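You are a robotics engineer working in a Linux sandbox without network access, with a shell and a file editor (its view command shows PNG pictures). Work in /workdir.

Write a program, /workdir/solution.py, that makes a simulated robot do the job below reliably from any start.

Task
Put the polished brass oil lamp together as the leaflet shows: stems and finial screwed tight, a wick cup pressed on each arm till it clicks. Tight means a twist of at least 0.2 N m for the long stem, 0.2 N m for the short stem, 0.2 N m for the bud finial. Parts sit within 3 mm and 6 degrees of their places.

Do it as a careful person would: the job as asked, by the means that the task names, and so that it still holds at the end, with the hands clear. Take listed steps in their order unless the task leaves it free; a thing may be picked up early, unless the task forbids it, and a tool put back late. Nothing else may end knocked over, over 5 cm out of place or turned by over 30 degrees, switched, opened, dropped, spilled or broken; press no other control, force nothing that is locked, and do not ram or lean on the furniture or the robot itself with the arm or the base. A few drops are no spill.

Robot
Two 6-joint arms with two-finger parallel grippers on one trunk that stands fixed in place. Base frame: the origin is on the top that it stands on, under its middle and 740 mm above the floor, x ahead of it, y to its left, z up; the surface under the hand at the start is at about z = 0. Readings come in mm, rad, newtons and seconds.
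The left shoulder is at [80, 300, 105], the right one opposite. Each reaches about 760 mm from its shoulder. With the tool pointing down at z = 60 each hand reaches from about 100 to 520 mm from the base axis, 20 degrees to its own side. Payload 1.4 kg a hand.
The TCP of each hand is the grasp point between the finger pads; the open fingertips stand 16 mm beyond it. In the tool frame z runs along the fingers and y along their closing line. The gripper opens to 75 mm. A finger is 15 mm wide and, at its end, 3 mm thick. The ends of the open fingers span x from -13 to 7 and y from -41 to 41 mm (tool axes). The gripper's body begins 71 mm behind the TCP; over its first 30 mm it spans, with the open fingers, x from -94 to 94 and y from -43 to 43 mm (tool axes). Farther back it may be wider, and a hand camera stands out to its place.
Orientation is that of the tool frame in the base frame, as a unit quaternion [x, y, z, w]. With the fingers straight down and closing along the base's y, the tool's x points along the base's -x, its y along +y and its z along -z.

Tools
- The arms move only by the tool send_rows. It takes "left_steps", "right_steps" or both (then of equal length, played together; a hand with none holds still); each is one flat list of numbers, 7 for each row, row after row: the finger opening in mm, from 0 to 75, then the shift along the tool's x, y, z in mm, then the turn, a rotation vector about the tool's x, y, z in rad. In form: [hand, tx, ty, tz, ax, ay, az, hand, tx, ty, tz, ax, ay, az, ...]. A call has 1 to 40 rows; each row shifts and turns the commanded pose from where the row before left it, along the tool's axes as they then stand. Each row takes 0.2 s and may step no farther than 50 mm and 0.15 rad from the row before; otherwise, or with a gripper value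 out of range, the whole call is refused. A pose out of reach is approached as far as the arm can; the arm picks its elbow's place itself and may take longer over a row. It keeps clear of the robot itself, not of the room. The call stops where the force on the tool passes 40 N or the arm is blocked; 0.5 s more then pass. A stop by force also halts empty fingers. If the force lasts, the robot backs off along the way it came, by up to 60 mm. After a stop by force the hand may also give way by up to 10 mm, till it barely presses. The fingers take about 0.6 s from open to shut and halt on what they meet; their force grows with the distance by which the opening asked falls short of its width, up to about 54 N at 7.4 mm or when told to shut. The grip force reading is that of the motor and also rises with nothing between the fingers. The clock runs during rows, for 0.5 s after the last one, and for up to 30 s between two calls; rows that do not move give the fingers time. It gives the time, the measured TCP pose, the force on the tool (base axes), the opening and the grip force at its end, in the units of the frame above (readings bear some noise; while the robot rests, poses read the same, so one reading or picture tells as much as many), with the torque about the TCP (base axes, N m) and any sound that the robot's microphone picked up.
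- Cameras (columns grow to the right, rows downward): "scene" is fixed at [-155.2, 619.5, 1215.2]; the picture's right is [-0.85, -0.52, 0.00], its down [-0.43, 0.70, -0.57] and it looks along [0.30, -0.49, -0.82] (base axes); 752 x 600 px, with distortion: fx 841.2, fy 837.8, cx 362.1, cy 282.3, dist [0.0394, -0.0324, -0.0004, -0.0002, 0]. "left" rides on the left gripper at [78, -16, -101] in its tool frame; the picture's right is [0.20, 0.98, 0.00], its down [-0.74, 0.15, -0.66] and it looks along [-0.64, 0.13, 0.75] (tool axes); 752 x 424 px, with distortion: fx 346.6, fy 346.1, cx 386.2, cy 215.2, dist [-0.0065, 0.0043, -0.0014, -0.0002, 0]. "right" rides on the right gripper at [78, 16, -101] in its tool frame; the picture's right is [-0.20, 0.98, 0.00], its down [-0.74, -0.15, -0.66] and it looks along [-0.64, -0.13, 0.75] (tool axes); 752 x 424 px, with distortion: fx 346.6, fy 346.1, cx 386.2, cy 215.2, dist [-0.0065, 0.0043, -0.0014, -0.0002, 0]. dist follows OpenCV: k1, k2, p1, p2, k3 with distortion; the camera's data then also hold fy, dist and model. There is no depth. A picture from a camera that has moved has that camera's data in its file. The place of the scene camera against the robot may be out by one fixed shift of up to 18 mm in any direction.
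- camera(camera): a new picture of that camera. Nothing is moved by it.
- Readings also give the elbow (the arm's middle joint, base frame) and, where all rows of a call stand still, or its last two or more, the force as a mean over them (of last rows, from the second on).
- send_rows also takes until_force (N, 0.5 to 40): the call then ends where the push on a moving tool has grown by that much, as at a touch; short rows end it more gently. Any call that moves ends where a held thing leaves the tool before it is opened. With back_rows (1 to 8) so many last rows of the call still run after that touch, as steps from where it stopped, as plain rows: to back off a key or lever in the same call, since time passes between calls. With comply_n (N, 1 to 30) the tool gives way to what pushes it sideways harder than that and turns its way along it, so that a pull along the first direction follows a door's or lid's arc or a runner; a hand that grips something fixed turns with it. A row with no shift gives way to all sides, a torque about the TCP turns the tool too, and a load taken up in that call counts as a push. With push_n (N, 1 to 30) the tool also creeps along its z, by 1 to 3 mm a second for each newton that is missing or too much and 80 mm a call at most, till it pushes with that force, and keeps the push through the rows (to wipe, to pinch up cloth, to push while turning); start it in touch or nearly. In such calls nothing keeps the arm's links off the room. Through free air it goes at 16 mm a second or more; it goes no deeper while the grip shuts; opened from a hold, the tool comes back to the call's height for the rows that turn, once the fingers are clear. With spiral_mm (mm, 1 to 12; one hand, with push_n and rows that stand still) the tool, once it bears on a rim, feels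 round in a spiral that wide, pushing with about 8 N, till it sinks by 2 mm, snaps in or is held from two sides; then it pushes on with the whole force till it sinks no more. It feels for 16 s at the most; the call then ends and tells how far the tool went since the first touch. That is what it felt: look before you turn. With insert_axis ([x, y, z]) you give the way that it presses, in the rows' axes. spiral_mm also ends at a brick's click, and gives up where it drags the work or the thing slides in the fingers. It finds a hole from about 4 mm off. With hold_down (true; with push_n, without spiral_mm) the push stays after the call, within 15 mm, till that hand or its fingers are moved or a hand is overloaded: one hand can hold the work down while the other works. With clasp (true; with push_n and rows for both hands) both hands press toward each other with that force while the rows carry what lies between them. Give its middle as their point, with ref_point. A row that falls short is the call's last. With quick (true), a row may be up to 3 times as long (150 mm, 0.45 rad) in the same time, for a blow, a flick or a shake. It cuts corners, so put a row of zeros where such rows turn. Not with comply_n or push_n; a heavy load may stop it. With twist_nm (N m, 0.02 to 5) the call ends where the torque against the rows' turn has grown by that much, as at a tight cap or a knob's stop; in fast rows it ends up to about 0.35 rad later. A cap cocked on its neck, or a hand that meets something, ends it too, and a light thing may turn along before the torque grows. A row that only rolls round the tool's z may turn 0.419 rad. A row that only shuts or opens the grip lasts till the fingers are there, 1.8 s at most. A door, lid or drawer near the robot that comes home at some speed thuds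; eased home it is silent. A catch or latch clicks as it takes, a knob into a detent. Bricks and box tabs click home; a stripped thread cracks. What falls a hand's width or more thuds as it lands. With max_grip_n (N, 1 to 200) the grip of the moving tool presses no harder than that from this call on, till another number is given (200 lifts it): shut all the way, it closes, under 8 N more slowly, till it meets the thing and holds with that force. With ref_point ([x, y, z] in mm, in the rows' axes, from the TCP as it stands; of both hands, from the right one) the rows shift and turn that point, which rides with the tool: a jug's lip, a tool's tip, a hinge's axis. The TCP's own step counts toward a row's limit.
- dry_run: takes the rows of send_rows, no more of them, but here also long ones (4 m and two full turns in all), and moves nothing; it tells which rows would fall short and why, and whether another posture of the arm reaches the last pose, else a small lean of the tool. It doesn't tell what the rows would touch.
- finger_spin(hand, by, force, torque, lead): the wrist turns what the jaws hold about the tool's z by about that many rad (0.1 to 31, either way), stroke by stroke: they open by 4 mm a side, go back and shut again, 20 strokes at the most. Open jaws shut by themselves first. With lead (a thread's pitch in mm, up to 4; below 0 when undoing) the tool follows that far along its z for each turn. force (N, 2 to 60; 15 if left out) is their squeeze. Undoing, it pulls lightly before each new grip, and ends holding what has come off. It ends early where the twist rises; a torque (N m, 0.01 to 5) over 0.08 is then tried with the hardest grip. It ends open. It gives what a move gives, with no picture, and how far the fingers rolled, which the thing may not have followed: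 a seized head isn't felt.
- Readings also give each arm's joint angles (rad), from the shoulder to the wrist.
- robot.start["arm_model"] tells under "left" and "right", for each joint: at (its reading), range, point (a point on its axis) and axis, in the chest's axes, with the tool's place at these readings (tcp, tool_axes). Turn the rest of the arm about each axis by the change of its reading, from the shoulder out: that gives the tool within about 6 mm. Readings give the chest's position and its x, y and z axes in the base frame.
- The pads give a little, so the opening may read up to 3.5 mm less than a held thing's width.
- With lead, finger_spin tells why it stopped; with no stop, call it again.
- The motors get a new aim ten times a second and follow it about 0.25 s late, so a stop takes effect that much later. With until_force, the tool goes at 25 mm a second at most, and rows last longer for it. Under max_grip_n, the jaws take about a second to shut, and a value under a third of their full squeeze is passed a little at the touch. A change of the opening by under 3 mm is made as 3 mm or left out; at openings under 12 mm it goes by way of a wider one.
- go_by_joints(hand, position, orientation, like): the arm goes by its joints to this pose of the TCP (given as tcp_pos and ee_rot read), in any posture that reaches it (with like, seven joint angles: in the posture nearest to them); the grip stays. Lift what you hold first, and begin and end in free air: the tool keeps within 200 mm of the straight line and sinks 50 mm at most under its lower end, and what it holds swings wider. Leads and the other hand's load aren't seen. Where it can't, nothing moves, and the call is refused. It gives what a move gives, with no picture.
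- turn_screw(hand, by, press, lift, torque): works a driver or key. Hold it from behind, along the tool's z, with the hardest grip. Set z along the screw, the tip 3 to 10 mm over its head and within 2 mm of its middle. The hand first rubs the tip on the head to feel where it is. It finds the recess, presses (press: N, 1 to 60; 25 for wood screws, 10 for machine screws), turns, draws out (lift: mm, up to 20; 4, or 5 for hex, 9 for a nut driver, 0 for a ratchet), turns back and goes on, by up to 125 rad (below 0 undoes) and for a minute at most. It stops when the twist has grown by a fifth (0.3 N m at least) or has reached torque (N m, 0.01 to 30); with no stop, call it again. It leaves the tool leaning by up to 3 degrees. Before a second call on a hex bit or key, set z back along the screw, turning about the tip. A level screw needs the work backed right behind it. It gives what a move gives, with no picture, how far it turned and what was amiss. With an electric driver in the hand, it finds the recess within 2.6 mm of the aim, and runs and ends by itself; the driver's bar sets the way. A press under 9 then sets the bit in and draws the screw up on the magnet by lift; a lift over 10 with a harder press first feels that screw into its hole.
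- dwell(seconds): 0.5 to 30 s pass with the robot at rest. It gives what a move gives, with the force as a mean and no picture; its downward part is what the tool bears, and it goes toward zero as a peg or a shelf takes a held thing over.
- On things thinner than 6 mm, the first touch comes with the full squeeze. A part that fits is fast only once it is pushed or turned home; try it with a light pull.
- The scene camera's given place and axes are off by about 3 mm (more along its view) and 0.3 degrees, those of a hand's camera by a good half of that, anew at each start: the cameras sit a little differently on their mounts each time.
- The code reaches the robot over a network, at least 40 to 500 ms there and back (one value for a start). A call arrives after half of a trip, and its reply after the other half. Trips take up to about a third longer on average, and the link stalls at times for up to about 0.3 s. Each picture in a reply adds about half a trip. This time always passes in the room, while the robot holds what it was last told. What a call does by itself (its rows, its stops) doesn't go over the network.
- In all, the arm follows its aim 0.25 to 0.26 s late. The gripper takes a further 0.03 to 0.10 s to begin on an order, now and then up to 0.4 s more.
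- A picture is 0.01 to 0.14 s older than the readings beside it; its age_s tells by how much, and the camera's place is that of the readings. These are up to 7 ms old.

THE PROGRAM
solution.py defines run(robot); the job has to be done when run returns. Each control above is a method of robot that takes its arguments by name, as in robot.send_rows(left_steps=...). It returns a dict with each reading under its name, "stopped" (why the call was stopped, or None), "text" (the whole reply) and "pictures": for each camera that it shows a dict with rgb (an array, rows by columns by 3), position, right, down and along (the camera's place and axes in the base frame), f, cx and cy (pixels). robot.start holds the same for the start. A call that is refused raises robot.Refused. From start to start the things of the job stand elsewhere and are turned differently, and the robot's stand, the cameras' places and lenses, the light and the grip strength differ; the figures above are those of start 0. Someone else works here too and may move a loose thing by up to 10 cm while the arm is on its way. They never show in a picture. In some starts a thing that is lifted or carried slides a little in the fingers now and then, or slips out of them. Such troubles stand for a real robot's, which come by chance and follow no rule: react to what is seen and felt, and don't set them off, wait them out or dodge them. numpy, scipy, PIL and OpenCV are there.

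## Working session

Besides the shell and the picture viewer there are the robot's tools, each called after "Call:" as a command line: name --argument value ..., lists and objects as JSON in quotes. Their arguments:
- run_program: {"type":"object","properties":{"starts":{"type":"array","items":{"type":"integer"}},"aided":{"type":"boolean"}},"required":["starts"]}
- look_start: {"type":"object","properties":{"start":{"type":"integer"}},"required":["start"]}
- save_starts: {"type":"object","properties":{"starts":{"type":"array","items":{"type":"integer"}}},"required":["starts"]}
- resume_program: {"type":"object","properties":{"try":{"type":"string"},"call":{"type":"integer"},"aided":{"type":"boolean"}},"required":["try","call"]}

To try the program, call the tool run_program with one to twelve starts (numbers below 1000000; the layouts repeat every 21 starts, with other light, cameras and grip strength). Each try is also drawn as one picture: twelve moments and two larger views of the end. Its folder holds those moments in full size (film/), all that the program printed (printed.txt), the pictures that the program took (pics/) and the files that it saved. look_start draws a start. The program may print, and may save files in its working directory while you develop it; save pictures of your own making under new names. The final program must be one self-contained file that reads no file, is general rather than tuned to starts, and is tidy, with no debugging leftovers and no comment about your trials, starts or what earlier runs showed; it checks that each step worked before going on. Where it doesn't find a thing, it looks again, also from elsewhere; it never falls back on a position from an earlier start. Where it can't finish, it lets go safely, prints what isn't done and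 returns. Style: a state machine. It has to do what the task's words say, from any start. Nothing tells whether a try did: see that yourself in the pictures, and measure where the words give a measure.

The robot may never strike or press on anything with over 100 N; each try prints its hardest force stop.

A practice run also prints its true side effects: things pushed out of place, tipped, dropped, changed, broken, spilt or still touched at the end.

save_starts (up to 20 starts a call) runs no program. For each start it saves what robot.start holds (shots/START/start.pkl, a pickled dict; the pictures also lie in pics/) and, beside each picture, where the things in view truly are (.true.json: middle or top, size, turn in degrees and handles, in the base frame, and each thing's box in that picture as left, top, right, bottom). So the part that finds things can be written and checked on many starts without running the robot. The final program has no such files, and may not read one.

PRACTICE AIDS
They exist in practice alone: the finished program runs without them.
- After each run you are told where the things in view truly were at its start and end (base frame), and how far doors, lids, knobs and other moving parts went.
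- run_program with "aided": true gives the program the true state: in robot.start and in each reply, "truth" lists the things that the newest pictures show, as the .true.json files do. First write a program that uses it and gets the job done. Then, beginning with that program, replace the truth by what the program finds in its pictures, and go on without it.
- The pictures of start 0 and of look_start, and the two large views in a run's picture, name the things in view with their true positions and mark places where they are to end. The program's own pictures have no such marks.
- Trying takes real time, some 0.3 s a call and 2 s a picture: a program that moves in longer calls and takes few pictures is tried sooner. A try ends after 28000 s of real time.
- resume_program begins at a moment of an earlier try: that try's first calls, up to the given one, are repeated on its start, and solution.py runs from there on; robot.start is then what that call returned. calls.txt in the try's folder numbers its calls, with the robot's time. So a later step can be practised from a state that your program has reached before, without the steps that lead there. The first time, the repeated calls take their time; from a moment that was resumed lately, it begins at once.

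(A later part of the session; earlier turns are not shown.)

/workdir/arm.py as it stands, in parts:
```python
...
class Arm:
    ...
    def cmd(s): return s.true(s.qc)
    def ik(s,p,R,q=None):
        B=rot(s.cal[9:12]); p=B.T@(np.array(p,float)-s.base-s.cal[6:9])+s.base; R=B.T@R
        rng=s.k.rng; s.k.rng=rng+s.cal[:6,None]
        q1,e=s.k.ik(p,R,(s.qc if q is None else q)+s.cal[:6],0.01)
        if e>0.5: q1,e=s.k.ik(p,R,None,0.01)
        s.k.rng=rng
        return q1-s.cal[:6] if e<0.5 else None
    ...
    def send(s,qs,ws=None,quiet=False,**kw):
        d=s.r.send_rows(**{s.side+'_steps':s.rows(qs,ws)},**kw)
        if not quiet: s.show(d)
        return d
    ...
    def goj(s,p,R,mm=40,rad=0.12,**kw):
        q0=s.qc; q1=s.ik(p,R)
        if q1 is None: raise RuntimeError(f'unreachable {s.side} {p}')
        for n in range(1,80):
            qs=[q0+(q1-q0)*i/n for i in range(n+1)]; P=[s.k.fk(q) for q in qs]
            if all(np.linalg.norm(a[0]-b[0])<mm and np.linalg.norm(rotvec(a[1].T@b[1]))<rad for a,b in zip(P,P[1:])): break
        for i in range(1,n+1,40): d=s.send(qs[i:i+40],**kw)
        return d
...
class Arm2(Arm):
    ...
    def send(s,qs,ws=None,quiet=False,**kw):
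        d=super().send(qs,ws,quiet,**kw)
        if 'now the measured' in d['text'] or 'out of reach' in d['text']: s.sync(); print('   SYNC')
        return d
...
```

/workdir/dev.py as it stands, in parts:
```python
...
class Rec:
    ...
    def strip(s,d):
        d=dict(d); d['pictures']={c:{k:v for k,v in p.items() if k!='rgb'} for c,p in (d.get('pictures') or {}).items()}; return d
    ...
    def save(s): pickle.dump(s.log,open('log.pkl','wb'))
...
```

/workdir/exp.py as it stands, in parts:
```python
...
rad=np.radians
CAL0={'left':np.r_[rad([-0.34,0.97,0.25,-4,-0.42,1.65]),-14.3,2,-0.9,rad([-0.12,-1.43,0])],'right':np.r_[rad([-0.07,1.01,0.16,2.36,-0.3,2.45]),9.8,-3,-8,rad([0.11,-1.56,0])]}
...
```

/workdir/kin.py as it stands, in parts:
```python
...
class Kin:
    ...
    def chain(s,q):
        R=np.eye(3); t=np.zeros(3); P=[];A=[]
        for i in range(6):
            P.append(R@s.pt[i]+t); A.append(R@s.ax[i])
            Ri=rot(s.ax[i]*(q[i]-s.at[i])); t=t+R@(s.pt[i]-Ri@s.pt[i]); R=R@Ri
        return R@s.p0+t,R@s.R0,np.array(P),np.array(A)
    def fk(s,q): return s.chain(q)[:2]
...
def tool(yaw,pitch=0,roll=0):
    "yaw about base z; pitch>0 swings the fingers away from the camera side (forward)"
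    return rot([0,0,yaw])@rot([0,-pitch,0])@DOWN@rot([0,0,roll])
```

Call:
resume_program --try "018_start0" --call 231 --aided true

```text
start 0: the program ran to its end; ended at 412 s after 12 calls; force stops 0; side effects: lp cup0 is still touched; picture: runs/020_start0/film.png
truly, at the start (base frame, mm): lamp foot middle [322.0, 39.0, 46.0], turned -5.0 degrees; wide drip dish middle [280.0, 282.0, 10.0], turned -4.0 degrees; large bead middle [391.0, 246.0, 14.0], turned 72.0 degrees; five-armed ring middle [468.0, -250.0, 12.0], turned -15.0 degrees; small bead middle [521.0, 40.0, 10.0], turned 86.0 degrees; small star dish middle [494.0, 138.0, 11.0], turned 105.0 degrees; long stem middle [86.0, 106.0, 14.0], turned -46.0 degrees; short stem middle [291.0, -87.0, 13.0], turned -163.0 degrees; bud finial middle [456.0, -431.0, 13.0], turned -61.0 degrees; wick cup middle [321.0, -250.0, 11.0], turned 125.0 degrees; wick cup middle [146.0, -51.0, 11.0], turned 23.0 degrees; wick cup middle [225.0, -223.0, 11.0], turned -63.0 degrees; wick cup middle [366.0, -472.0, 11.0], turned 112.0 degrees; wick cup middle [299.0, -389.0, 11.0], turned 164.0 degrees; leaflet middle [689.0, -51.0, 133.0], turned -88.0 degrees
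truly, at the end (base frame, mm): lamp foot middle [323.0, 42.0, 46.0], turned -9.0 degrees; wide drip dish middle [323.0, 42.0, 44.0], turned -48.0 degrees; large bead middle [323.0, 42.0, 68.0], turned 31.0 degrees; five-armed ring middle [325.0, 36.0, 144.0], turned 19.0 degrees; small bead middle [323.0, 42.0, 167.0], turned 65.0 degrees; small star dish middle [494.0, 138.0, 11.0], turned 105.0 degrees; long stem middle [323.0, 42.0, 133.0], turned 130.0 degrees; short stem middle [291.0, -87.0, 13.0], turned -163.0 degrees; bud finial middle [456.0, -431.0, 13.0], turned -61.0 degrees; wick cup middle [268.0, 1.0, 154.0], turned 151.0 degrees; wick cup middle [146.0, -51.0, 11.0], turned 23.0 degrees; wick cup middle [225.0, -223.0, 11.0], turned -63.0 degrees; wick cup middle [366.0, -472.0, 11.0], turned 112.0 degrees; wick cup middle [299.0, -389.0, 11.0], turned 164.0 degrees; leaflet middle [689.0, -51.0, 133.0], turned -88.0 degrees
2 165.2] err [-0.2  0.   0.2] [ 0.1 -0.   0. ] F [0.5, 0.7, 0.2] [-0.02, 0.03, -0.01] w 52.2 0.2
      cup [269.0, 2.0, 158.0] 0 [147.0, 169.0]       [('lamp foo', [323.0, 42.0, 46.0], -9.0, 0), ('five-arm', [325.0, 37.0, 144.0], 19.0, 0)]
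3 r 398.0 at [268.9   1.4 196.5] err [ 0.2 -0.4 -0.5] [ 0.2 -0.3 -0.1] F [-1.1, -2.1, -3.2] [0.08, -0.02, -0.02] w 52.2 0.1
4 r 399.6 at [269.6   2.4 196.4] err [ 0.8  0.6 -0.6] [-0.1  0.  -0.1] F [-0.5, 0.1, -0.6] [0.04, -0.01, 0.0] w 14.2 0.1
5 r 400.7 at [269.2   2.  197.5] err [0.5 0.2 0.5] [-0.1 -0.1 -0.1] F [1.5, 1.4, 1.2] [-0.02, -0.01, 0.03] w 14.2 0.0
      cup [269.0, 2.0, 158.0] 0 [147.0, 169.0]       [('lamp foo', [323.0, 42.0, 46.0], -9.0, 0), ('five-arm', [325.0, 37.0, 144.0], 19.0, 0)]
6 r 402.8 at [268.4   1.5 180.6] err [-0.4 -0.3  1.6] [ 0.1 -0.2 -0.1] F [1.4, 1.3, 1.1] [-0.04, 0.02, 0.01] w 14.2 0.1
[1.01 0.15 1.42 1.11 1.71 0.29]
7 r 404.3 at [268.1   0.7 178.3] err [-0.2 -0.7 -2.3] [-0.3  0.4  0.1] F [0.2, 2.7, 4.5] [0.0, 0.03, -0.03] w 14.2 0.0
      cup [268.0, 1.0, 155.0] 3 [143.0, 168.0]       [('lamp foo', [323.0, 42.0, 46.0], -9.0, 0), ('five-arm', [325.0, 36.0, 145.0], 19.0, 3)]
8 r 405.8 at [267.2   0.8 177.2] err [-1.1 -0.7 -3.4] [-0.5  0.6  0.1] F [0.6, -0.7, 9.6] [-0.08, 0.02, 0.0] w 14.2 0.1
      cup [268.0, 1.0, 155.0] 3 [143.0, 167.0]       [('lamp foo', [323.0, 42.0, 46.0], -9.0, 0), ('five-arm', [325.0, 36.0, 145.0], 19.0, 3)]
9 r 407.2 at [266.9   0.6 176.6] err [-1.5 -0.9 -4.1] [-0.6  0.7  0.1] F [0.0, -0.5, 13.0] [-0.02, 0.03, 0.04] w 14.2 0.1
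      cup [268.0, 1.0, 155.0] 3 [143.0, 167.0]       [('lamp foo', [323.0, 42.0, 46.0], -9.0, 0), ('five-arm', [325.0, 36.0, 145.0], 19.0, 3)]
10 r 408.7 at [266.8   0.3 175.6] err [-1.6 -1.2 -5. ] [-0.9  0.9  0.1] F [-0.1, 0.8, 18.8] [-0.05, 0.07, 0.03] w 14.2 0.1
      cup [269.0, 0.0, 155.0] 2 [143.0, 167.0]       [('lamp foo', [323.0, 42.0, 46.0], -9.0, 0), ('five-arm', [325.0, 36.0, 145.0], 19.0, 3)]
11 r 410.2 at [265.6  -1.7 171.5] err [-2.7 -3.2 -9.2] [-1.6  1.6  0. ] F [-2.0, -0.6, 21.3] [-0.03, 0.03, 0.03] w 14.2 0.0 heard: snap
      cup [268.0, 1.0, 154.0] 3 [141.0, 166.0]       [('lamp foo', [323.0, 42.0, 46.0], -9.0, 0), ('five-arm', [325.0, 36.0, 145.0], 19.0, 3)]
12 r 411.7 at [265.6  -1.4 167.8] err [ -2.7  -2.9 -12.8] [-2.1  2.   0.2] F [-0.7, 0.1, 25.5] [0.02, 0.05, 0.0] w 14.2 0.1
      cup [268.0, 1.0, 154.0] 3 [141.0, 166.0]       [('lamp foo', [323.0, 42.0, 46.0], -9.0, 0), ('five-arm', [325.0, 36.0, 144.0], 19.0, 3)]
```

```bash
cd /workdir
cat > solution.py <<'E'
import sys,os
sys.path.insert(0,'/workdir')
from exp import *
def run(robot):
    r=Rec(robot)
    try:
        A={s:Arm2(r,s) for s in CAL0}
        rng=np.random.default_rng(1)
        for a in A.values():
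            p,R=a.cmd(); az=np.arctan2(p[1]-300*a.sg,p[0]-60)
            a.goj([60+300*np.cos(az),300*a.sg+300*np.sin(az),200],tool(az,rad(25)))
        for az in (75,20):
            for a in A.values(): a.goj([60+200*np.cos(rad(az)),a.sg*(300+200*np.sin(rad(az))),260],tool(rad(az)*a.sg,rad(45)))
            r.camera(camera='scene')
        for a in A.values():
            n=0
            while n<16:
                p=np.array([rng.uniform(170,400),a.sg*rng.uniform(130,420),rng.uniform(150,230)])
                t=np.array([rng.uniform(250,450),a.sg*rng.uniform(-150,250),0]); d=t-p
                R=tool(np.arctan2(d[1],d[0]),rad(rng.uniform(-15,40)),rng.normal(0,.25))
                q=a.ik(p,R)
                if q is None or np.hypot(*(a.k.chain(q)[2][5][:2]))<200 or np.hypot(*(p+R@[90,0,-110])[:2])<180: continue
                if min(a.k.fk(a.qc+(q-a.qc)*s)[0][2] for s in np.linspace(0,1,9))<140: continue
                n+=1; a.goj(p,R); print('    qerr',1000*(a.q()-a.qc)); r.camera(camera=a.side)
            a.goj([320,130*a.sg,200],tool(rad(-35*a.sg),rad(35))); q0=a.qc.copy()
            for k in (1,2,3,4,6,5,4,3,2,0,1,2,3):
                a.send([q0+k*np.array([.004,.004,.004,.008,.008,.008])],quiet=True); print('  step',k,1000*(a.q()-q0),1000*(a.q()-a.qc))
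            a.goj([60+200*np.cos(rad(20)),a.sg*(300+200*np.sin(rad(20))),260],tool(rad(20)*a.sg,rad(45)))
    finally:
        r.save()
E
python tools/mock.py 6 0 | tail -3
```

```text
mock ok
```

Call:
run_program --starts '[1,2,4,8,11,20]' --aided true

```text
start 1: the program ran to its end; ended at 130 s after 102 calls; force stops 0; side effects: none; picture: runs/021_start1/film.png
truly, at the start (base frame, mm): lamp foot middle [344.0, 129.0, 46.0], turned 51.0 degrees; wide drip dish middle [180.0, 504.0, 10.0], turned 9.0 degrees; large bead middle [188.0, 175.0, 14.0], turned -21.0 degrees; five-armed ring middle [427.0, -101.0, 12.0], turned 77.0 degrees; small bead middle [591.0, 453.0, 10.0], turned 58.0 degrees; small star dish middle [491.0, 359.0, 11.0], turned -112.0 degrees; long stem middle [271.0, 313.0, 14.0], turned 1.0 degrees; short stem middle [382.0, 424.0, 13.0], turned 75.0 degrees; bud finial middle [396.0, -274.0, 13.0], turned 66.0 degrees; wick cup middle [535.0, 174.0, 11.0], turned 78.0 degrees; wick cup middle [85.0, 96.0, 11.0], turned 14.0 degrees; wick cup middle [302.0, -70.0, 11.0], turned 1.0 degrees; wick cup middle [161.0, 57.0, 11.0], turned -149.0 degrees; wick cup middle [523.0, 52.0, 11.0], turned 44.0 degrees; leaflet middle [684.0, 200.0, 133.0], turned -90.0 degrees
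truly, at the end (base frame, mm): lamp foot middle [344.0, 129.0, 46.0], turned 51.0 degrees; wide drip dish middle [180.0, 504.0, 10.0], turned 9.0 degrees; large bead middle [188.0, 175.0, 14.0], turned -21.0 degrees; five-armed ring middle [427.0, -101.0, 12.0], turned 77.0 degrees; small bead middle [591.0, 453.0, 10.0], turned 58.0 degrees; small star dish middle [491.0, 359.0, 11.0], turned -112.0 degrees; long stem middle [271.0, 313.0, 14.0], turned 1.0 degrees; short stem middle [382.0, 424.0, 13.0], turned 75.0 degrees; bud finial middle [396.0, -274.0, 13.0], turned 66.0 degrees; wick cup middle [535.0, 174.0, 11.0], turned 78.0 degrees; wick cup middle [85.0, 96.0, 11.0], turned 14.0 degrees; wick cup middle [302.0, -70.0, 11.0], turned 1.0 degrees; wick cup middle [161.0, 57.0, 11.0], turned -149.0 degrees; wick cup middle [523.0, 52.0, 11.0], turned 44.0 degrees
-0.9, -1.3, -2.1] [0.03, -0.03, 0.08] w 75.0 0.1
    qerr [-9.71  4.69  4.47  0.76 -8.08 -4.11]
76 r 100.0 at [ 307.8 -275.7  183.7] err [ 0.2 -1.   0.6] [-0.1 -0.3  0.1] F [-0.9, 0.1, 0.2] [-0.05, -0.01, -0.05] w 75.0 0.1
    qerr [-3.45 -2.44 -0.3   0.    0.59 -6.02]
78 r 102.2 at [ 186.3 -158.4  218.4] err [ 0.4 -2.3  1.7] [ 0.3 -0.   0.4] F [1.2, 0.4, 1.4] [0.04, -0.01, 0.04] w 75.0 0.1
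    qerr [-12.01  -6.96  -2.6    5.08  -7.31 -17.24]
80 r 103.9 at [ 282.1 -192.1  187.1] err [-2.1 -2.2  2.4] [-0.4 -0.1 -0.2] F [-2.8, -0.5, -2.2] [0.0, 0.06, -0.05] w 75.0 0.1
    qerr [ 0.85 -6.82 -3.63 12.09  7.72  2.43]
82 r 107.4 at [ 385.9 -197.3  164.5] err [-2.7 -1.7  1.5] [-0.  -0.1 -0.2] F [0.5, -0.6, 0.4] [-0.04, 0.03, -0.01] w 75.0 0.0
    qerr [ -2.3  -13.05  10.17   0.88   0.97   1.19]
84 r 110.8 at [ 227.1 -162.9  186. ] err [-0.8 -0.7  1.1] [-0.1  0.1  0.1] F [0.1, 1.1, 2.3] [-0.08, 0.04, -0.02] w 75.0 0.2
    qerr [-0.9   0.85 -6.19  9.12 -1.05 -2.29]
86 r 112.5 at [ 227.3 -214.1  224.4] err [ 1.2  1.4 -2.2] [-0.2  0.1  0.2] F [-1.5, 1.7, -2.7] [-0.01, -0.03, -0.05] w 75.0 0.1
    qerr [ 8.25  3.8   7.03 -9.58  4.7   4.  ]
88 r 114.9 at [ 320.4 -130.5  200.4] err [ 0.4 -0.5  0.4] [ 0.4 -0.   0.1] F [2.0, -0.9, 1.3] [-0.05, 0.06, 0.03] w 75.0 0.0
  step 1 [ 0.24 -0.17  8.74 -0.69  4.76  2.11] [-3.76 -4.17  4.74 -8.69 -3.24 -5.89]
  step 2 [ 9.24  5.83 15.74 10.31 18.76 16.11] [ 1.24 -2.17  7.74 -5.69  2.76  0.11]
  step 3 [ 7.24  8.83 15.74 20.31 18.76 22.11] [-4.76 -3.17  3.74 -3.69 -5.24 -1.89]
  step 4 [16.24 10.83 20.74 24.31 32.76 30.11] [ 0.24 -5.17  4.74 -7.69  0.76 -1.89]
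  step 6 [21.24 20.83 25.74 43.31 43.76 44.11] [-2.76 -3.17  1.74 -4.69 -4.24 -3.89]
  step 5 [18.24 20.83 25.74 41.31 39.76 44.11] [-1.76  0.83  5.74  1.31 -0.24  4.11]
  step 4 [14.24 19.83 18.74 38.31 34.76 34.11] [-1.76  3.83  2.74  6.31  2.76  2.11]
  step 3 [16.24 10.83 18.74 24.31 29.76 27.11] [ 4.24 -1.17  6.74  0.31  5.76  3.11]
  step 2 [11.24 10.83  4.74 24.31 17.76 20.11] [ 3.24  2.83 -3.26  8.31  1.76  4.11]
  step 0 [ 9.24 -3.17  4.74  5.31  6.76  8.11] [ 9.24 -3.17  4.74  5.31  6.76  8.11]
  step 1 [ 7.24 -3.17  4.74  6.31 13.76 13.11] [ 3.24 -7.17  0.74 -1.69  5.76  5.11]
  step 2 [11.24  3.83  9.74 15.31 17.76 15.11] [ 3.24 -4.17  1.74 -0.69  1.76 -0.89]
  step 3 [11.24  8.83 13.74 24.31 18.76 22.11] [-0.76 -3.17  1.74  0.31 -5.24 -1.89]
102 r 130.1 at [ 248.8 -369.2  261.8] err [ 0.8 -0.8  1.8] [-0.2  0.2 -0.1] F [-0.4, 1.5, 0.4] [-0.01, 0.0, 0.0] w 75.0 0.0

start 2: the program ran to its end; ended at 115 s after 102 calls; force stops 0; side effects: none; picture: runs/021_start2/film.png
truly, at the start (base frame, mm): lamp foot middle [479.0, 106.0, 46.0], turned 100.0 degrees; wide drip dish middle [339.0, 482.0, 10.0], turned 94.0 degrees; large bead middle [239.0, 57.0, 14.0], turned -60.0 degrees; five-armed ring middle [434.0, -151.0, 12.0], turned -87.0 degrees; small bead middle [359.0, 147.0, 10.0], turned 5.0 degrees; small star dish middle [515.0, 455.0, 11.0], turned -167.0 degrees; long stem middle [328.0, 46.0, 14.0], turned 87.0 degrees; short stem middle [419.0, 275.0, 13.0], turned 49.0 degrees; bud finial middle [262.0, -28.0, 13.0], turned 152.0 degrees; wick cup middle [225.0, 130.0, 11.0], turned -169.0 degrees; wick cup middle [395.0, -293.0, 11.0], turned -125.0 degrees; wick cup middle [296.0, -160.0, 11.0], turned -34.0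 degrees; wick cup middle [480.0, -267.0, 11.0], turned -10.0 degrees; wick cup middle [438.0, -21.0, 11.0], turned 82.0 degrees; leaflet middle [696.0, 73.0, 133.0], turned -92.0 degrees
truly, at the end (base frame, mm): lamp foot middle [479.0, 106.0, 46.0], turned 100.0 degrees; wide drip dish middle [339.0, 482.0, 10.0], turned 94.0 degrees; large bead middle [239.0, 57.0, 14.0], turned -60.0 degrees; five-armed ring middle [434.0, -151.0, 12.0], turned -87.0 degrees; small bead middle [359.0, 147.0, 10.0], turned 5.0 degrees; small star dish middle [515.0, 455.0, 11.0], turned -167.0 degrees; long stem middle [328.0, 46.0, 14.0], turned 87.0 degrees; short stem middle [419.0, 275.0, 13.0], turned 49.0 degrees; bud finial middle [262.0, -28.0, 13.0], turned 152.0 degrees; wick cup middle [225.0, 130.0, 11.0], turned -169.0 degrees; wick cup middle [395.0, -293.0, 11.0], turned -125.0 degrees; wick cup middle [296.0, -160.0, 11.0], turned -34.0 degrees; wick cup middle [480.0, -267.0, 11.0], turned -10.0 degrees; wick cup middle [438.0, -21.0, 11.0], turned 82.0 degrees
1, 2.0] [0.0, 0.05, -0.03] w 75.1 0.0
    qerr [-2.71 -2.31  4.47  2.76 -6.08 -6.11]
76 r 88.9 at [ 308.  -274.6  183.3] err [0.4 0.1 0.2] [-0.2 -0.3  0.1] F [0.7, 0.7, 1.3] [-0.03, -0.02, -0.06] w 75.1 0.0
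    qerr [ 2.55 -2.44  1.7  -4.    3.59  0.98]
78 r 90.8 at [ 185.3 -158.4  215.2] err [-0.6 -2.3 -1.5] [0.1 0.2 0.5] F [0.3, -0.2, 0.4] [0.0, 0.04, 0.05] w 75.1 0.0
    qerr [ -8.01  -8.96  12.4   -1.92  -7.31 -16.24]
80 r 92.2 at [ 282.9 -192.5  184. ] err [-1.3 -2.6 -0.7] [ 0.  -0.4 -0.6] F [-1.3, 0.1, 0.5] [-0.01, 0.0, -0.02] w 75.1 0.2
    qerr [ -5.15 -15.82  17.37  -8.91   3.72   4.43]
82 r 95.3 at [ 387.7 -196.1  161.7] err [-0.9 -0.5 -1.3] [-0.1  0.2  0. ] F [-4.1, -0.4, -1.9] [-0.04, -0.02, -0.03] w 75.1 0.0
    qerr [-0.3  -1.05  6.17 -1.12  0.97 -0.81]
84 r 98.5 at [ 228.  -162.   185.8] err [0.1 0.1 0.9] [-0.2  0.2  0.3] F [0.4, 0.0, 0.7] [-0.04, 0.01, 0.02] w 75.1 0.0
    qerr [-0.9   5.85 -8.19  7.12 -3.05 -6.29]
86 r 99.9 at [ 226.1 -217.6  226.3] err [ 0.1 -2.2 -0.2] [-0.2  0.  -0.3] F [-2.0, 1.6, -1.7] [-0.02, -0.06, -0.06] w 75.1 0.1
    qerr [-9.75 -1.2   1.03  3.42  0.7  -6.  ]
88 r 101.9 at [ 316.3 -131.8  200.3] err [-3.7 -1.8  0.3] [-0.1  0.3  0.3] F [-1.2, -1.3, -0.8] [0.01, -0.01, 0.04] w 75.1 0.0
  step 1 [ 4.24 -8.17 15.74  5.31  6.76  8.11] [  0.24 -12.17  11.74  -2.69  -1.24   0.11]
  step 2 [ 6.24 -7.17 16.74  8.31 13.76 11.11] [ -1.76 -15.17   8.74  -7.69  -2.24  -4.89]
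  step 3 [ 2.24  1.83 16.74 22.31 17.76 18.11] [ -9.76 -10.17   4.74  -1.69  -6.24  -5.89]
  step 4 [13.24  6.83 18.74 31.31 27.76 27.11] [-2.76 -9.17  2.74 -0.69 -4.24 -4.89]
  step 6 [21.24 19.83 22.74 47.31 43.76 48.11] [-2.76 -4.17 -1.26 -0.69 -4.24  0.11]
  step 5 [20.24 15.83 22.74 41.31 38.76 42.11] [ 0.24 -4.17  2.74  1.31 -1.24  2.11]
  step 4 [21.24 10.83 20.74 34.31 38.76 37.11] [ 5.24 -5.17  4.74  2.31  6.76  5.11]
  step 3 [14.24 10.83 15.74 31.31 27.76 29.11] [ 2.24 -1.17  3.74  7.31  3.76  5.11]
  step 2 [13.24  5.83 11.74 17.31 18.76 18.11] [ 5.24 -2.17  3.74  1.31  2.76  2.11]
  step 0 [ 7.24 -3.17  4.74  6.31  6.76  8.11] [ 7.24 -3.17  4.74  6.31  6.76  8.11]
  step 1 [11.24 -3.17  4.74  8.31  8.76  6.11] [ 7.24 -7.17  0.74  0.31  0.76 -1.89]
  step 2 [13.24 -3.17 11.74 13.31 17.76 13.11] [  5.24 -11.17   3.74  -2.69   1.76  -2.89]
  step 3 [14.24  3.83 20.74 20.31 27.76 23.11] [ 2.24 -8.17  8.74 -3.69  3.76 -0.89]
102 r 115.0 at [ 248.3 -370.1  260.9] err [ 0.3 -1.7  0.9] [-0.2 -0.1 -0.5] F [0.1, 0.6, 1.2] [0.01, 0.02, -0.03] w 75.1 0.1

start 4: the program ran to its end; ended at 116 s after 102 calls; force stops 0; side effects: none; picture: runs/021_start4/film.png
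truly, at the start (base frame, mm): lamp foot middle [502.0, 339.0, 46.0], turned 136.0 degrees; wide drip dish middle [480.0, 593.0, 10.0], turned 132.0 degrees; large bead middle [455.0, 84.0, 14.0], turned 147.0 degrees; five-armed ring middle [266.0, -256.0, 12.0], turned -129.0 degrees; small bead middle [643.0, 359.0, 10.0], turned 120.0 degrees; small star dish middle [696.0, 503.0, 11.0], turned -104.0 degrees; long stem middle [683.0, 244.0, 14.0], turned -118.0 degrees; short stem middle [319.0, 303.0, 13.0], turned 48.0 degrees; bud finial middle [417.0, 157.0, 13.0], turned -153.0 degrees; wick cup middle [95.0, 104.0, 11.0], turned -145.0 degrees; wick cup middle [196.0, 8.0, 11.0], turned 3.0 degrees; wick cup middle [317.0, 103.0, 11.0], turned -133.0 degrees; wick cup middle [298.0, 180.0, 11.0], turned -10.0 degrees; leaflet middle [624.0, -57.0, 133.0], turned -135.0 degrees
truly, at the end (base frame, mm): lamp foot middle [502.0, 339.0, 46.0], turned 136.0 degrees; wide drip dish middle [480.0, 593.0, 10.0], turned 132.0 degrees; large bead middle [455.0, 84.0, 14.0], turned 147.0 degrees; five-armed ring middle [266.0, -256.0, 12.0], turned -129.0 degrees; small bead middle [643.0, 359.0, 10.0], turned 120.0 degrees; small star dish middle [696.0, 503.0, 11.0], turned -104.0 degrees; long stem middle [683.0, 244.0, 14.0], turned -118.0 degrees; short stem middle [319.0, 303.0, 13.0], turned 48.0 degrees; bud finial middle [417.0, 157.0, 13.0], turned -153.0 degrees; wick cup middle [95.0, 104.0, 11.0], turned -145.0 degrees; wick cup middle [196.0, 8.0, 11.0], turned 3.0 degrees; wick cup middle [317.0, 103.0, 11.0], turned -133.0 degrees; wick cup middle [298.0, 180.0, 11.0], turned -10.0 degrees
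.1 0. ] F [-2.8, -0.9, -2.9] [0.04, -0.01, 0.04] w 74.9 0.1
    qerr [  0.29   5.69 -12.53   7.76  -3.08   0.89]
76 r 89.5 at [ 308.  -275.6  183. ] err [ 0.5 -0.9 -0.1] [-0.  -0.2 -0.4] F [1.7, 0.6, 0.8] [0.01, 0.03, 0.02] w 74.9 0.0
    qerr [-3.45 -2.44  2.7  -5.    0.59  2.98]
78 r 91.5 at [ 184.6 -157.2  215.9] err [-1.3 -1.2 -0.8] [0.2 0.1 0.5] F [1.5, 0.8, 1.7] [0.07, -0.01, 0.09] w 74.9 0.1
    qerr [-1.01 -8.96  9.4  -1.92 -5.31 -9.24]
80 r 92.9 at [ 281.4 -191.8  183.5] err [-2.8 -1.9 -1.2] [-0.3 -0.1 -0.1] F [-1.4, 0.1, -2.0] [-0.03, -0.01, -0.09] w 74.9 0.0
    qerr [  1.85 -13.82  17.37  -3.91   5.72   2.43]
82 r 96.0 at [ 387.8 -196.   163. ] err [-0.8 -0.4 -0.1] [-0.  -0.1  0.1] F [0.6, 0.6, 1.4] [-0.03, 0.02, -0.02] w 74.9 0.0
    qerr [-0.3  -4.05  5.17 -1.12  0.97 -2.81]
84 r 99.2 at [ 227.5 -164.   184.3] err [-0.4 -1.8 -0.6] [-0.   0.2  0.1] F [1.5, 1.3, 2.5] [-0.05, -0.01, 0.02] w 74.9 0.1
    qerr [-9.9  -3.15  2.81  4.12 -8.05 -9.29]
86 r 100.7 at [ 224.5 -215.8  225.5] err [-1.5 -0.3 -1.1] [ 0.2  0.  -0. ] F [-1.8, -0.8, -1.6] [-0.01, 0.0, -0.02] w 74.9 0.1
    qerr [-2.75 -8.2  10.03 -2.58 -4.3  -1.  ]
88 r 102.7 at [ 319.6 -131.4  200.5] err [-0.4 -1.4  0.5] [ 0.2 -0.4 -0. ] F [-1.2, -1.2, -0.6] [-0.05, 0.03, 0.03] w 74.9 0.0
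  step 1 [-2.76 -3.17 11.74  1.31  4.76  6.11] [-6.76 -7.17  7.74 -6.69 -3.24 -1.89]
  step 2 [ 4.24  5.83 11.74 13.31 13.76 15.11] [-3.76 -2.17  3.74 -2.69 -2.24 -0.89]
  step 3 [ 7.24  6.83 13.74 26.31 22.76 23.11] [-4.76 -5.17  1.74  2.31 -1.24 -0.89]
  step 4 [14.24 12.83 20.74 33.31 31.76 32.11] [-1.76 -3.17  4.74  1.31 -0.24  0.11]
  step 6 [20.24 15.83 27.74 45.31 43.76 41.11] [-3.76 -8.17  3.74 -2.69 -4.24 -6.89]
  step 5 [18.24 17.83 25.74 43.31 39.76 41.11] [-1.76 -2.17  5.74  3.31 -0.24  1.11]
  step 4 [14.24 15.83 18.74 38.31 31.76 30.11] [-1.76 -0.17  2.74  6.31 -0.24 -1.89]
  step 3 [13.24 10.83 16.74 27.31 24.76 25.11] [ 1.24 -1.17  4.74  3.31  0.76  1.11]
  step 2 [11.24 10.83  9.74 22.31 18.76 18.11] [3.24 2.83 1.74 6.31 2.76 2.11]
  step 0 [ 2.24  1.83 -0.26  5.31 -0.24  2.11] [ 2.24  1.83 -0.26  5.31 -0.24  2.11]
  step 1 [ 6.24  1.83  1.74 10.31 11.76  9.11] [ 2.24 -2.17 -2.26  2.31  3.76  1.11]
  step 2 [ 7.24  3.83  9.74 17.31 20.76 16.11] [-0.76 -4.17  1.74  1.31  4.76  0.11]
  step 3 [ 9.24  6.83 16.74 22.31 18.76 22.11] [-2.76 -5.17  4.74 -1.69 -5.24 -1.89]
102 r 115.9 at [ 249.1 -371.6  260.9] err [ 1.1 -3.2  0.9] [-0.2 -0.4 -0.1] F [-1.3, 1.6, -1.8] [-0.02, -0.05, -0.06] w 74.9 0.1

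start 8: the program ran to its end; ended at 130 s after 102 calls; force stops 0; side effects: none; picture: runs/021_start8/film.png
truly, at the start (base frame, mm): lamp foot middle [342.0, -168.0, 46.0], turned 7.0 degrees; wide drip dish middle [307.0, 222.0, 10.0], turned -29.0 degrees; large bead middle [438.0, 49.0, 14.0], turned -153.0 degrees; five-armed ring middle [471.0, -601.0, 12.0], turned 41.0 degrees; small bead middle [115.0, 33.0, 10.0], turned -68.0 degrees; small star dish middle [508.0, -51.0, 11.0], turned -101.0 degrees; long stem middle [527.0, 165.0, 14.0], turned 57.0 degrees; short stem middle [493.0, -229.0, 13.0], turned 114.0 degrees; bud finial middle [483.0, -423.0, 13.0], turned -72.0 degrees; wick cup middle [197.0, -394.0, 11.0], turned -137.0 degrees; wick cup middle [189.0, -512.0, 11.0], turned 146.0 degrees; wick cup middle [109.0, -564.0, 11.0], turned -50.0 degrees; wick cup middle [413.0, -453.0, 11.0], turned -160.0 degrees
truly, at the end (base frame, mm): lamp foot middle [342.0, -168.0, 46.0], turned 7.0 degrees; wide drip dish middle [307.0, 222.0, 10.0], turned -29.0 degrees; large bead middle [438.0, 49.0, 14.0], turned -153.0 degrees; five-armed ring middle [471.0, -601.0, 12.0], turned 41.0 degrees; small bead middle [115.0, 33.0, 10.0], turned -68.0 degrees; small star dish middle [508.0, -51.0, 11.0], turned -101.0 degrees; long stem middle [527.0, 165.0, 14.0], turned 57.0 degrees; short stem middle [493.0, -229.0, 13.0], turned 114.0 degrees; bud finial middle [483.0, -423.0, 13.0], turned -72.0 degrees; wick cup middle [197.0, -394.0, 11.0], turned -137.0 degrees; wick cup middle [189.0, -512.0, 11.0], turned 146.0 degrees; wick cup middle [109.0, -564.0, 11.0], turned -50.0 degrees; wick cup middle [203.0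, -166.0, 11.0], turned -78.0 degrees; wick cup middle [413.0, -453.0, 11.0], turned -160.0 degrees
 F [-2.7, -1.0, -2.9] [0.02, -0.02, 0.04] w 75.0 0.0
    qerr [ 0.29 -4.31  4.47  3.76 -1.08 -1.11]
76 r 100.3 at [ 308.  -275.4  183.7] err [ 0.5 -0.8  0.6] [-0.1 -0.4 -0.3] F [1.1, 0.4, 0.6] [-0.05, -0.01, -0.05] w 75.0 0.1
    qerr [-1.45 -4.44  1.7  -5.    2.59  2.98]
78 r 102.5 at [ 184.8 -155.1  216. ] err [-1.   1.  -0.7] [0.2 0.1 0.1] F [-0.3, -0.7, -1.4] [0.04, 0.01, 0.07] w 75.0 0.2
    qerr [ 3.99 -1.96  4.4  -3.92 -3.31  2.76]
80 r 104.2 at [ 282.8 -191.5  185. ] err [-1.4 -1.6  0.2] [-0.2  0.1 -0.1] F [-1.5, 0.0, -1.2] [-0.05, 0.03, -0.02] w 75.0 0.2
    qerr [-1.15 -3.82  2.37  5.09  2.72 -0.57]
82 r 107.6 at [ 388.  -195.9  164.2] err [-0.6 -0.3  1.2] [-0.2 -0.4 -0. ] F [-1.3, -0.5, -2.5] [-0.05, -0.03, -0.02] w 75.0 0.1
    qerr [ 2.7  -8.05  5.17 -4.12  5.97  3.19]
84 r 111.1 at [ 228.2 -163.   185. ] err [ 0.3 -0.8  0.1] [-0.1  0.2  0.3] F [0.5, -0.4, 1.3] [0.03, 0.02, -0.01] w 75.0 0.0
    qerr [ -7.9    2.85  -3.19   5.12  -8.05 -11.29]
86 r 112.8 at [ 224.9 -216.1  226.6] err [-1.2 -0.7 -0. ] [-0.  -0.  -0.1] F [-1.9, 0.5, -3.1] [-0.01, -0.05, -0.05] w 75.0 0.0
    qerr [-0.75 -5.2   3.03  1.42  0.7   1.  ]
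88 r 115.2 at [ 318.8 -130.9  201.7] err [-1.2 -0.9  1.7] [0.3 0.1 0.2] F [0.8, 0.0, 1.2] [-0.04, 0.03, -0.03] w 75.0 0.0
  step 1 [ 0.24 -0.17 -0.26  8.31  3.76  4.11] [-3.76 -4.17 -4.26  0.31 -4.24 -3.89]
  step 2 [ 7.24  1.83  8.74 12.31 15.76 11.11] [-0.76 -6.17  0.74 -3.69 -0.24 -4.89]
  step 3 [ 9.24  5.83 13.74 22.31 18.76 20.11] [-2.76 -6.17  1.74 -1.69 -5.24 -3.89]
  step 4 [14.24 12.83 16.74 31.31 29.76 29.11] [-1.76 -3.17  0.74 -0.69 -2.24 -2.89]
  step 6 [23.24 20.83 20.74 47.31 48.76 48.11] [-0.76 -3.17 -3.26 -0.69  0.76  0.11]
  step 5 [20.24 19.83 22.74 41.31 41.76 41.11] [ 0.24 -0.17  2.74  1.31  1.76  1.11]
  step 4 [14.24 13.83 22.74 33.31 34.76 32.11] [-1.76 -2.17  6.74  1.31  2.76  0.11]
  step 3 [13.24  6.83 16.74 24.31 27.76 27.11] [ 1.24 -5.17  4.74  0.31  3.76  3.11]
  step 2 [11.24  6.83 11.74 17.31 24.76 20.11] [ 3.24 -1.17  3.74  1.31  8.76  4.11]
  step 0 [ 2.24 -0.17  2.74  5.31  4.76  4.11] [ 2.24 -0.17  2.74  5.31  4.76  4.11]
  step 1 [ 7.24 -0.17  2.74  8.31 13.76  8.11] [ 3.24 -4.17 -1.26  0.31  5.76  0.11]
  step 2 [ 6.24  3.83  8.74 15.31 15.76 15.11] [-1.76 -4.17  0.74 -0.69 -0.24 -0.89]
  step 3 [ 9.24 10.83 11.74 22.31 17.76 23.11] [-2.76 -1.17 -0.26 -1.69 -6.24 -0.89]
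102 r 130.2 at [ 248.1 -369.6  260.9] err [ 0.1 -1.2  0.9] [-0.1 -0.4  0. ] F [0.2, 1.5, 1.0] [-0.01, -0.02, -0.06] w 75.0 0.0

start 11: the program ran to its end; ended at 118 s after 102 calls; force stops 0; side effects: none; picture: runs/021_start11/film.png
truly, at the start (base frame, mm): lamp foot middle [189.0, 123.0, 46.0], turned -31.0 degrees; wide drip dish middle [219.0, 340.0, 10.0], turned -170.0 degrees; large bead middle [524.0, 188.0, 14.0], turned -65.0 degrees; five-armed ring middle [471.0, -250.0, 12.0], turned 3.0 degrees; small bead middle [429.0, 78.0, 10.0], turned 92.0 degrees; small star dish middle [362.0, 339.0, 11.0], turned -117.0 degrees; long stem middle [550.0, 351.0, 14.0], turned -169.0 degrees; short stem middle [422.0, -113.0, 13.0], turned 87.0 degrees; bud finial middle [449.0, -402.0, 13.0], turned -80.0 degrees; wick cup middle [243.0, -76.0, 11.0], turned -15.0 degrees; wick cup middle [308.0, -94.0, 11.0], turned 22.0 degrees; wick cup middle [285.0, -192.0, 11.0], turned -84.0 degrees; wick cup middle [523.0, -52.0, 11.0], turned -56.0 degrees; wick cup middle [334.0, -402.0, 11.0], turned -100.0 degrees; leaflet middle [691.0, -2.0, 133.0], turned -89.0 degrees
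truly, at the end (base frame, mm): lamp foot middle [189.0, 123.0, 46.0], turned -31.0 degrees; wide drip dish middle [219.0, 340.0, 10.0], turned -170.0 degrees; large bead middle [524.0, 188.0, 14.0], turned -65.0 degrees; five-armed ring middle [471.0, -250.0, 12.0], turned 3.0 degrees; small bead middle [429.0, 78.0, 10.0], turned 92.0 degrees; small star dish middle [362.0, 339.0, 11.0], turned -117.0 degrees; long stem middle [550.0, 351.0, 14.0], turned -169.0 degrees; short stem middle [422.0, -113.0, 13.0], turned 87.0 degrees; bud finial middle [449.0, -402.0, 13.0], turned -80.0 degrees; wick cup middle [243.0, -76.0, 11.0], turned -15.0 degrees; wick cup middle [308.0, -94.0, 11.0], turned 22.0 degrees; wick cup middle [285.0, -192.0, 11.0], turned -84.0 degrees; wick cup middle [523.0, -52.0, 11.0], turned -56.0 degrees; wick cup middle [334.0, -402.0, 11.0], turned -100.0 degrees
 F [-1.1, -1.4, -2.0] [0.03, 0.0, 0.02] w 74.9 0.1
    qerr [-14.71  -1.31  -0.53   7.76 -10.08 -17.11]
76 r 90.8 at [ 308.2 -275.8  182.6] err [ 0.6 -1.2 -0.5] [-0.  -0.1 -0.2] F [-1.1, 0.4, -0.2] [-0.04, 0.0, -0.04] w 74.9 0.0
    qerr [-4.45 -0.44  2.7  -4.    0.59 -1.02]
78 r 92.8 at [ 184.9 -156.   216.5] err [-1.   0.1 -0.2] [0.1 0.3 0.1] F [0.6, 0.7, -0.7] [0.03, -0.03, 0.02] w 74.9 0.2
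    qerr [-0.01  0.04  0.4   2.08 -5.31 -0.24]
80 r 94.2 at [ 281.2 -194.1  186.4] err [-3.  -4.2  1.6] [-0.2 -0.3 -0.2] F [-0.2, 0.2, 1.7] [-0.07, 0.03, 0.01] w 74.9 0.1
    qerr [ -5.15 -17.82   9.37   6.09   5.72  -2.57]
82 r 97.4 at [ 387.2 -194.7  163.4] err [-1.3  0.9  0.4] [-0.3 -0.3 -0.1] F [-1.9, 0.6, -1.7] [-0.03, 0.0, -0.02] w 74.9 0.0
    qerr [ 6.7  -8.05  8.17 -6.12  5.97  8.19]
84 r 100.6 at [ 228.8 -160.8  185. ] err [0.9 1.4 0.1] [ 0.1 -0.1  0.1] F [1.2, -0.4, 1.6] [-0.07, 0.03, 0.04] w 74.9 0.1
    qerr [ 2.1   3.85 -1.19 -4.88 -0.05  0.71]
86 r 102.1 at [ 224.5 -213.8  226. ] err [-1.6  1.6 -0.6] [-0.3 -0.2 -0.2] F [-1.5, 0.7, -2.0] [-0.02, -0.03, -0.04] w 74.9 0.0
    qerr [18.25 -7.2   7.03 -7.58 11.7  21.  ]
88 r 104.1 at [ 317.5 -129.6  202.7] err [-2.5  0.4  2.7] [ 0.1 -0.2  0.2] F [2.1, 0.0, 1.6] [-0.01, 0.07, 0.05] w 74.9 0.0
  step 1 [ 9.24 -0.17 -0.26 13.31 11.76 11.11] [ 5.24 -4.17 -4.26  5.31  3.76  3.11]
  step 2 [13.24  5.83  4.74 19.31 18.76 18.11] [ 5.24 -2.17 -3.26  3.31  2.76  2.11]
  step 3 [16.24 10.83  6.74 29.31 25.76 23.11] [ 4.24 -1.17 -5.26  5.31  1.76 -0.89]
  step 4 [18.24 12.83 13.74 36.31 34.76 30.11] [ 2.24 -3.17 -2.26  4.31  2.76 -1.89]
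  step 6 [27.24 19.83 22.74 48.31 48.76 46.11] [ 3.24 -4.17 -1.26  0.31  0.76 -1.89]
  step 5 [21.24 20.83 16.74 48.31 41.76 46.11] [ 1.24  0.83 -3.26  8.31  1.76  6.11]
  step 4 [18.24 19.83 13.74 36.31 34.76 37.11] [ 2.24  3.83 -2.26  4.31  2.76  5.11]
  step 3 [13.24 13.83  9.74 31.31 25.76 25.11] [ 1.24  1.83 -2.26  7.31  1.76  1.11]
  step 2 [11.24 10.83  6.74 22.31 18.76 16.11] [ 3.24  2.83 -1.26  6.31  2.76  0.11]
  step 0 [-0.76 -5.17  4.74  6.31  3.76 -2.89] [-0.76 -5.17  4.74  6.31  3.76 -2.89]
  step 1 [ 4.24 -7.17  6.74  8.31 10.76  9.11] [  0.24 -11.17   2.74   0.31   2.76   1.11]
  step 2 [ 9.24 -1.17  9.74 13.31 20.76 16.11] [ 1.24 -9.17  1.74 -2.69  4.76  0.11]
  step 3 [13.24  6.83 13.74 27.31 25.76 22.11] [ 1.24 -5.17  1.74  3.31  1.76 -1.89]
102 r 117.7 at [ 246.3 -371.   260. ] err [-1.7 -2.6  0. ] [-0.1  0.  -0.7] F [0.5, 1.1, -1.2] [-0.07, -0.04, -0.05] w 74.9 0.0

start 20: the program ran to its end; ended at 106 s after 102 calls; force stops 0; side effects: none; picture: runs/021_start20/film.png
truly, at the start (base frame, mm): lamp foot middle [394.0, 117.0, 46.0], turned 26.0 degrees; wide drip dish middle [395.0, 438.0, 10.0], turned -132.0 degrees; large bead middle [703.0, 197.0, 14.0], turned 157.0 degrees; five-armed ring middle [289.0, -120.0, 12.0], turned -133.0 degrees; small bead middle [614.0, 398.0, 10.0], turned -104.0 degrees; small star dish middle [661.0, 306.0, 11.0], turned 125.0 degrees; long stem middle [497.0, 280.0, 14.0], turned 66.0 degrees; short stem middle [493.0, -7.0, 13.0], turned -137.0 degrees; bud finial middle [-18.0, -104.0, 13.0], turned -156.0 degrees; wick cup middle [86.0, -136.0, 11.0], turned -40.0 degrees; wick cup middle [90.0, 117.0, 11.0], turned -134.0 degrees; wick cup middle [343.0, 296.0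, 11.0], turned 167.0 degrees; wick cup middle [120.0, 49.0, 11.0], turned -30.0 degrees; wick cup middle [163.0, -276.0, 11.0], turned 0.0 degrees; leaflet middle [654.0, -98.0, 133.0], turned -136.0 degrees
truly, at the end (base frame, mm): lamp foot middle [394.0, 117.0, 46.0], turned 26.0 degrees; wide drip dish middle [395.0, 438.0, 10.0], turned -132.0 degrees; large bead middle [703.0, 197.0, 14.0], turned 157.0 degrees; five-armed ring middle [289.0, -120.0, 12.0], turned -133.0 degrees; small bead middle [614.0, 398.0, 10.0], turned -104.0 degrees; small star dish middle [661.0, 306.0, 11.0], turned 125.0 degrees; long stem middle [497.0, 280.0, 14.0], turned 66.0 degrees; short stem middle [493.0, -7.0, 13.0], turned -137.0 degrees; bud finial middle [-18.0, -104.0, 13.0], turned -156.0 degrees; wick cup middle [86.0, -136.0, 11.0], turned -40.0 degrees; wick cup middle [90.0, 117.0, 11.0], turned -134.0 degrees; wick cup middle [343.0, 296.0, 11.0], turned 167.0 degrees; wick cup middle [120.0, 49.0, 11.0], turned -30.0 degrees; wick cup middle [163.0, -276.0, 11.0], turned 0.0 degrees
-1. ] [0.1 0.2 0.3] F [2.0, 1.0, 2.7] [-0.02, 0.04, 0.0] w 74.9 0.1
    qerr [ 0.29 -8.31 10.47  0.76 -4.08 -3.11]
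76 r 81.9 at [ 308.2 -274.9  182.8] err [ 0.6 -0.2 -0.3] [-0.3 -0.1 -0.2] F [-1.4, 0.7, -0.7] [0.02, 0.0, -0.03] w 74.9 0.0
    qerr [ 2.55 -0.44  1.7  -5.    5.59  5.98]
78 r 83.6 at [ 186.3 -156.   215.8] err [ 0.4  0.1 -1. ] [0.3 0.2 0.4] F [0.1, 0.0, -2.0] [0.05, 0.02, 0.03] w 74.9 0.0
    qerr [ -7.01  -1.96   5.4   -4.92  -9.31 -12.24]
80 r 84.8 at [ 284.3 -192.   185. ] err [ 0.1 -2.1  0.3] [-0.1  0.  -0. ] F [-0.6, 0.3, -0.7] [-0.01, -0.05, 0.0] w 74.9 0.0
    qerr [-6.15 -1.82  0.37  3.09  0.72 -5.57]
82 r 87.8 at [ 387.5 -195.4  163.3] err [-1.   0.3  0.3] [-0.3 -0.1 -0.1] F [-1.6, 0.2, -2.0] [-0.05, -0.01, -0.03] w 74.9 0.1
    qerr [ 4.7  -4.05  3.17 -1.12  5.97  6.19]
84 r 90.8 at [ 227.3 -162.2  186.9] err [-0.6 -0.   2. ] [0.1 0.3 0.3] F [1.4, -0.1, 1.2] [-0.02, 0.01, 0.03] w 74.9 0.1
    qerr [ -4.9    3.85 -11.19  11.12 -10.05  -6.29]
86 r 92.1 at [ 224.8 -215.8  227.1] err [-1.2 -0.3  0.5] [ 0.1 -0.  -0.4] F [-1.0, 0.3, -2.6] [-0.02, -0.06, -0.03] w 74.9 0.1
    qerr [-0.75 -5.2   1.03  1.42 -0.3   6.  ]
88 r 93.9 at [ 319.6 -130.   202.1] err [-0.4 -0.   2.1] [ 0.3 -0.1  0.2] F [-0.7, -0.4, -1.0] [-0.06, 0.01, 0.03] w 74.9 0.1
  step 1 [ 4.24 -1.17  6.74  5.31  8.76  4.11] [ 0.24 -5.17  2.74 -2.69  0.76 -3.89]
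  step 2 [ 4.24  3.83  6.74 17.31  8.76 13.11] [-3.76 -4.17 -1.26  1.31 -7.24 -2.89]
  step 3 [13.24  3.83 13.74 20.31 24.76 20.11] [ 1.24 -8.17  1.74 -3.69  0.76 -3.89]
  step 4 [ 9.24  8.83 18.74 29.31 25.76 30.11] [-6.76 -7.17  2.74 -2.69 -6.24 -1.89]
  step 6 [25.24 15.83 29.74 40.31 50.76 48.11] [ 1.24 -8.17  5.74 -7.69  2.76  0.11]
  step 5 [25.24 17.83 25.74 40.31 43.76 41.11] [ 5.24 -2.17  5.74  0.31  3.76  1.11]
  step 4 [20.24 17.83 16.74 38.31 32.76 34.11] [4.24 1.83 0.74 6.31 0.76 2.11]
  step 3 [14.24 12.83 13.74 31.31 24.76 27.11] [2.24 0.83 1.74 7.31 0.76 3.11]
  step 2 [11.24  8.83 11.74 20.31 15.76 18.11] [ 3.24  0.83  3.74  4.31 -0.24  2.11]
  step 0 [ 2.24 -0.17  2.74  5.31  1.76  4.11] [ 2.24 -0.17  2.74  5.31  1.76  4.11]
  step 1 [ 6.24 -0.17  4.74 10.31 10.76 11.11] [ 2.24 -4.17  0.74  2.31  2.76  3.11]
  step 2 [ 4.24  3.83  6.74 17.31 13.76 15.11] [-3.76 -4.17 -1.26  1.31 -2.24 -0.89]
  step 3 [16.24  8.83  9.74 29.31 25.76 25.11] [ 4.24 -3.17 -2.26  5.31  1.76  1.11]
102 r 106.1 at [ 247.3 -368.9  261.8] err [-0.6 -0.5  1.8] [-0.3 -0.2 -0.3] F [1.0, 1.3, -2.4] [-0.02, -0.07, -0.06] w 74.9 0.0
```

```bash
cd /workdir; ls runs; for r in runs/02[1-6]*; do echo $r; grep -c SYNC $r/printed.txt; python - <<E
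import numpy as np,re
np.set_printoptions(precision=1,suppress=True,linewidth=170)
Q=np.array([[float(x) for x in l.split('[')[1].strip(' ]\n').split()] for l in open('$r/printed.txt') if 'qerr' in l])
print(Q[:16].mean(0),Q[:16].std(0),Q[16:].mean(0),Q[16:].std(0))
E
done
```

```text
003_start20
004_start0
005_start0
006_start0
007_start0
008_start0
009_start0
010_start0
011_start0
012_start0
013_start0
014_start0
015_start0
016_start0
017_start0
018_start0
019_start0
020_start0
021_start1
021_start11
021_start2
021_start20
021_start4
021_start8
runs/021_start1
0
[ 0.4 -0.4  2.1 -1.3  0.4  0.9] [6.4 5.  7.9 5.3 4.6 7.6] [-2.4 -1.9 -2.9  5.7  0.4 -1.5] [6.4 6.1 8.2 6.4 5.1 7. ]
runs/021_start11
0
[-1.3  2.5 -4.6  5.4 -0.2 -1.2] [7.2 5.8 4.6 3.8 4.6 9. ] [ 1.1 -3.   2.3 -1.3  1.1  2.9] [7.1 5.7 5.3 5.4 5.5 8.1]
runs/021_start2
0
[-3.5  0.8 -0.6  2.5 -0.5 -3.8] [4.2 2.8 5.8 4.7 3.5 4.4] [-0.5 -3.7  2.7  0.7  0.2 -1.7] [7.5 5.9 7.7 6.  4.4 9. ]
runs/021_start20
0
[-2.1 -0.8  1.   1.8  0.1 -2.1] [5.5 4.4 6.3 4.3 2.4 6.1] [-2.2 -3.   0.9  1.8  0.3 -0.9] [3.2 4.9 6.2 4.7 5.6 5.6]
runs/021_start4
0
[-4.3 -0.7  0.1  0.8 -1.2 -3.9] [3.9 5.2 6.3 4.7 3.9 4.7] [-3.3 -2.7  0.6  1.7 -0.7 -2.1] [3.2 5.  8.5 4.3 3.9 3.8]
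runs/021_start8
0
[ 1.3 -0.7  0.5  0.7  0.3  1.4] [3.  4.5 5.8 4.4 2.4 4.2] [-0.7 -2.3  0.6  1.8  0.  -1.3] [3.2 3.6 4.2 3.4 3.6 4.3]
```

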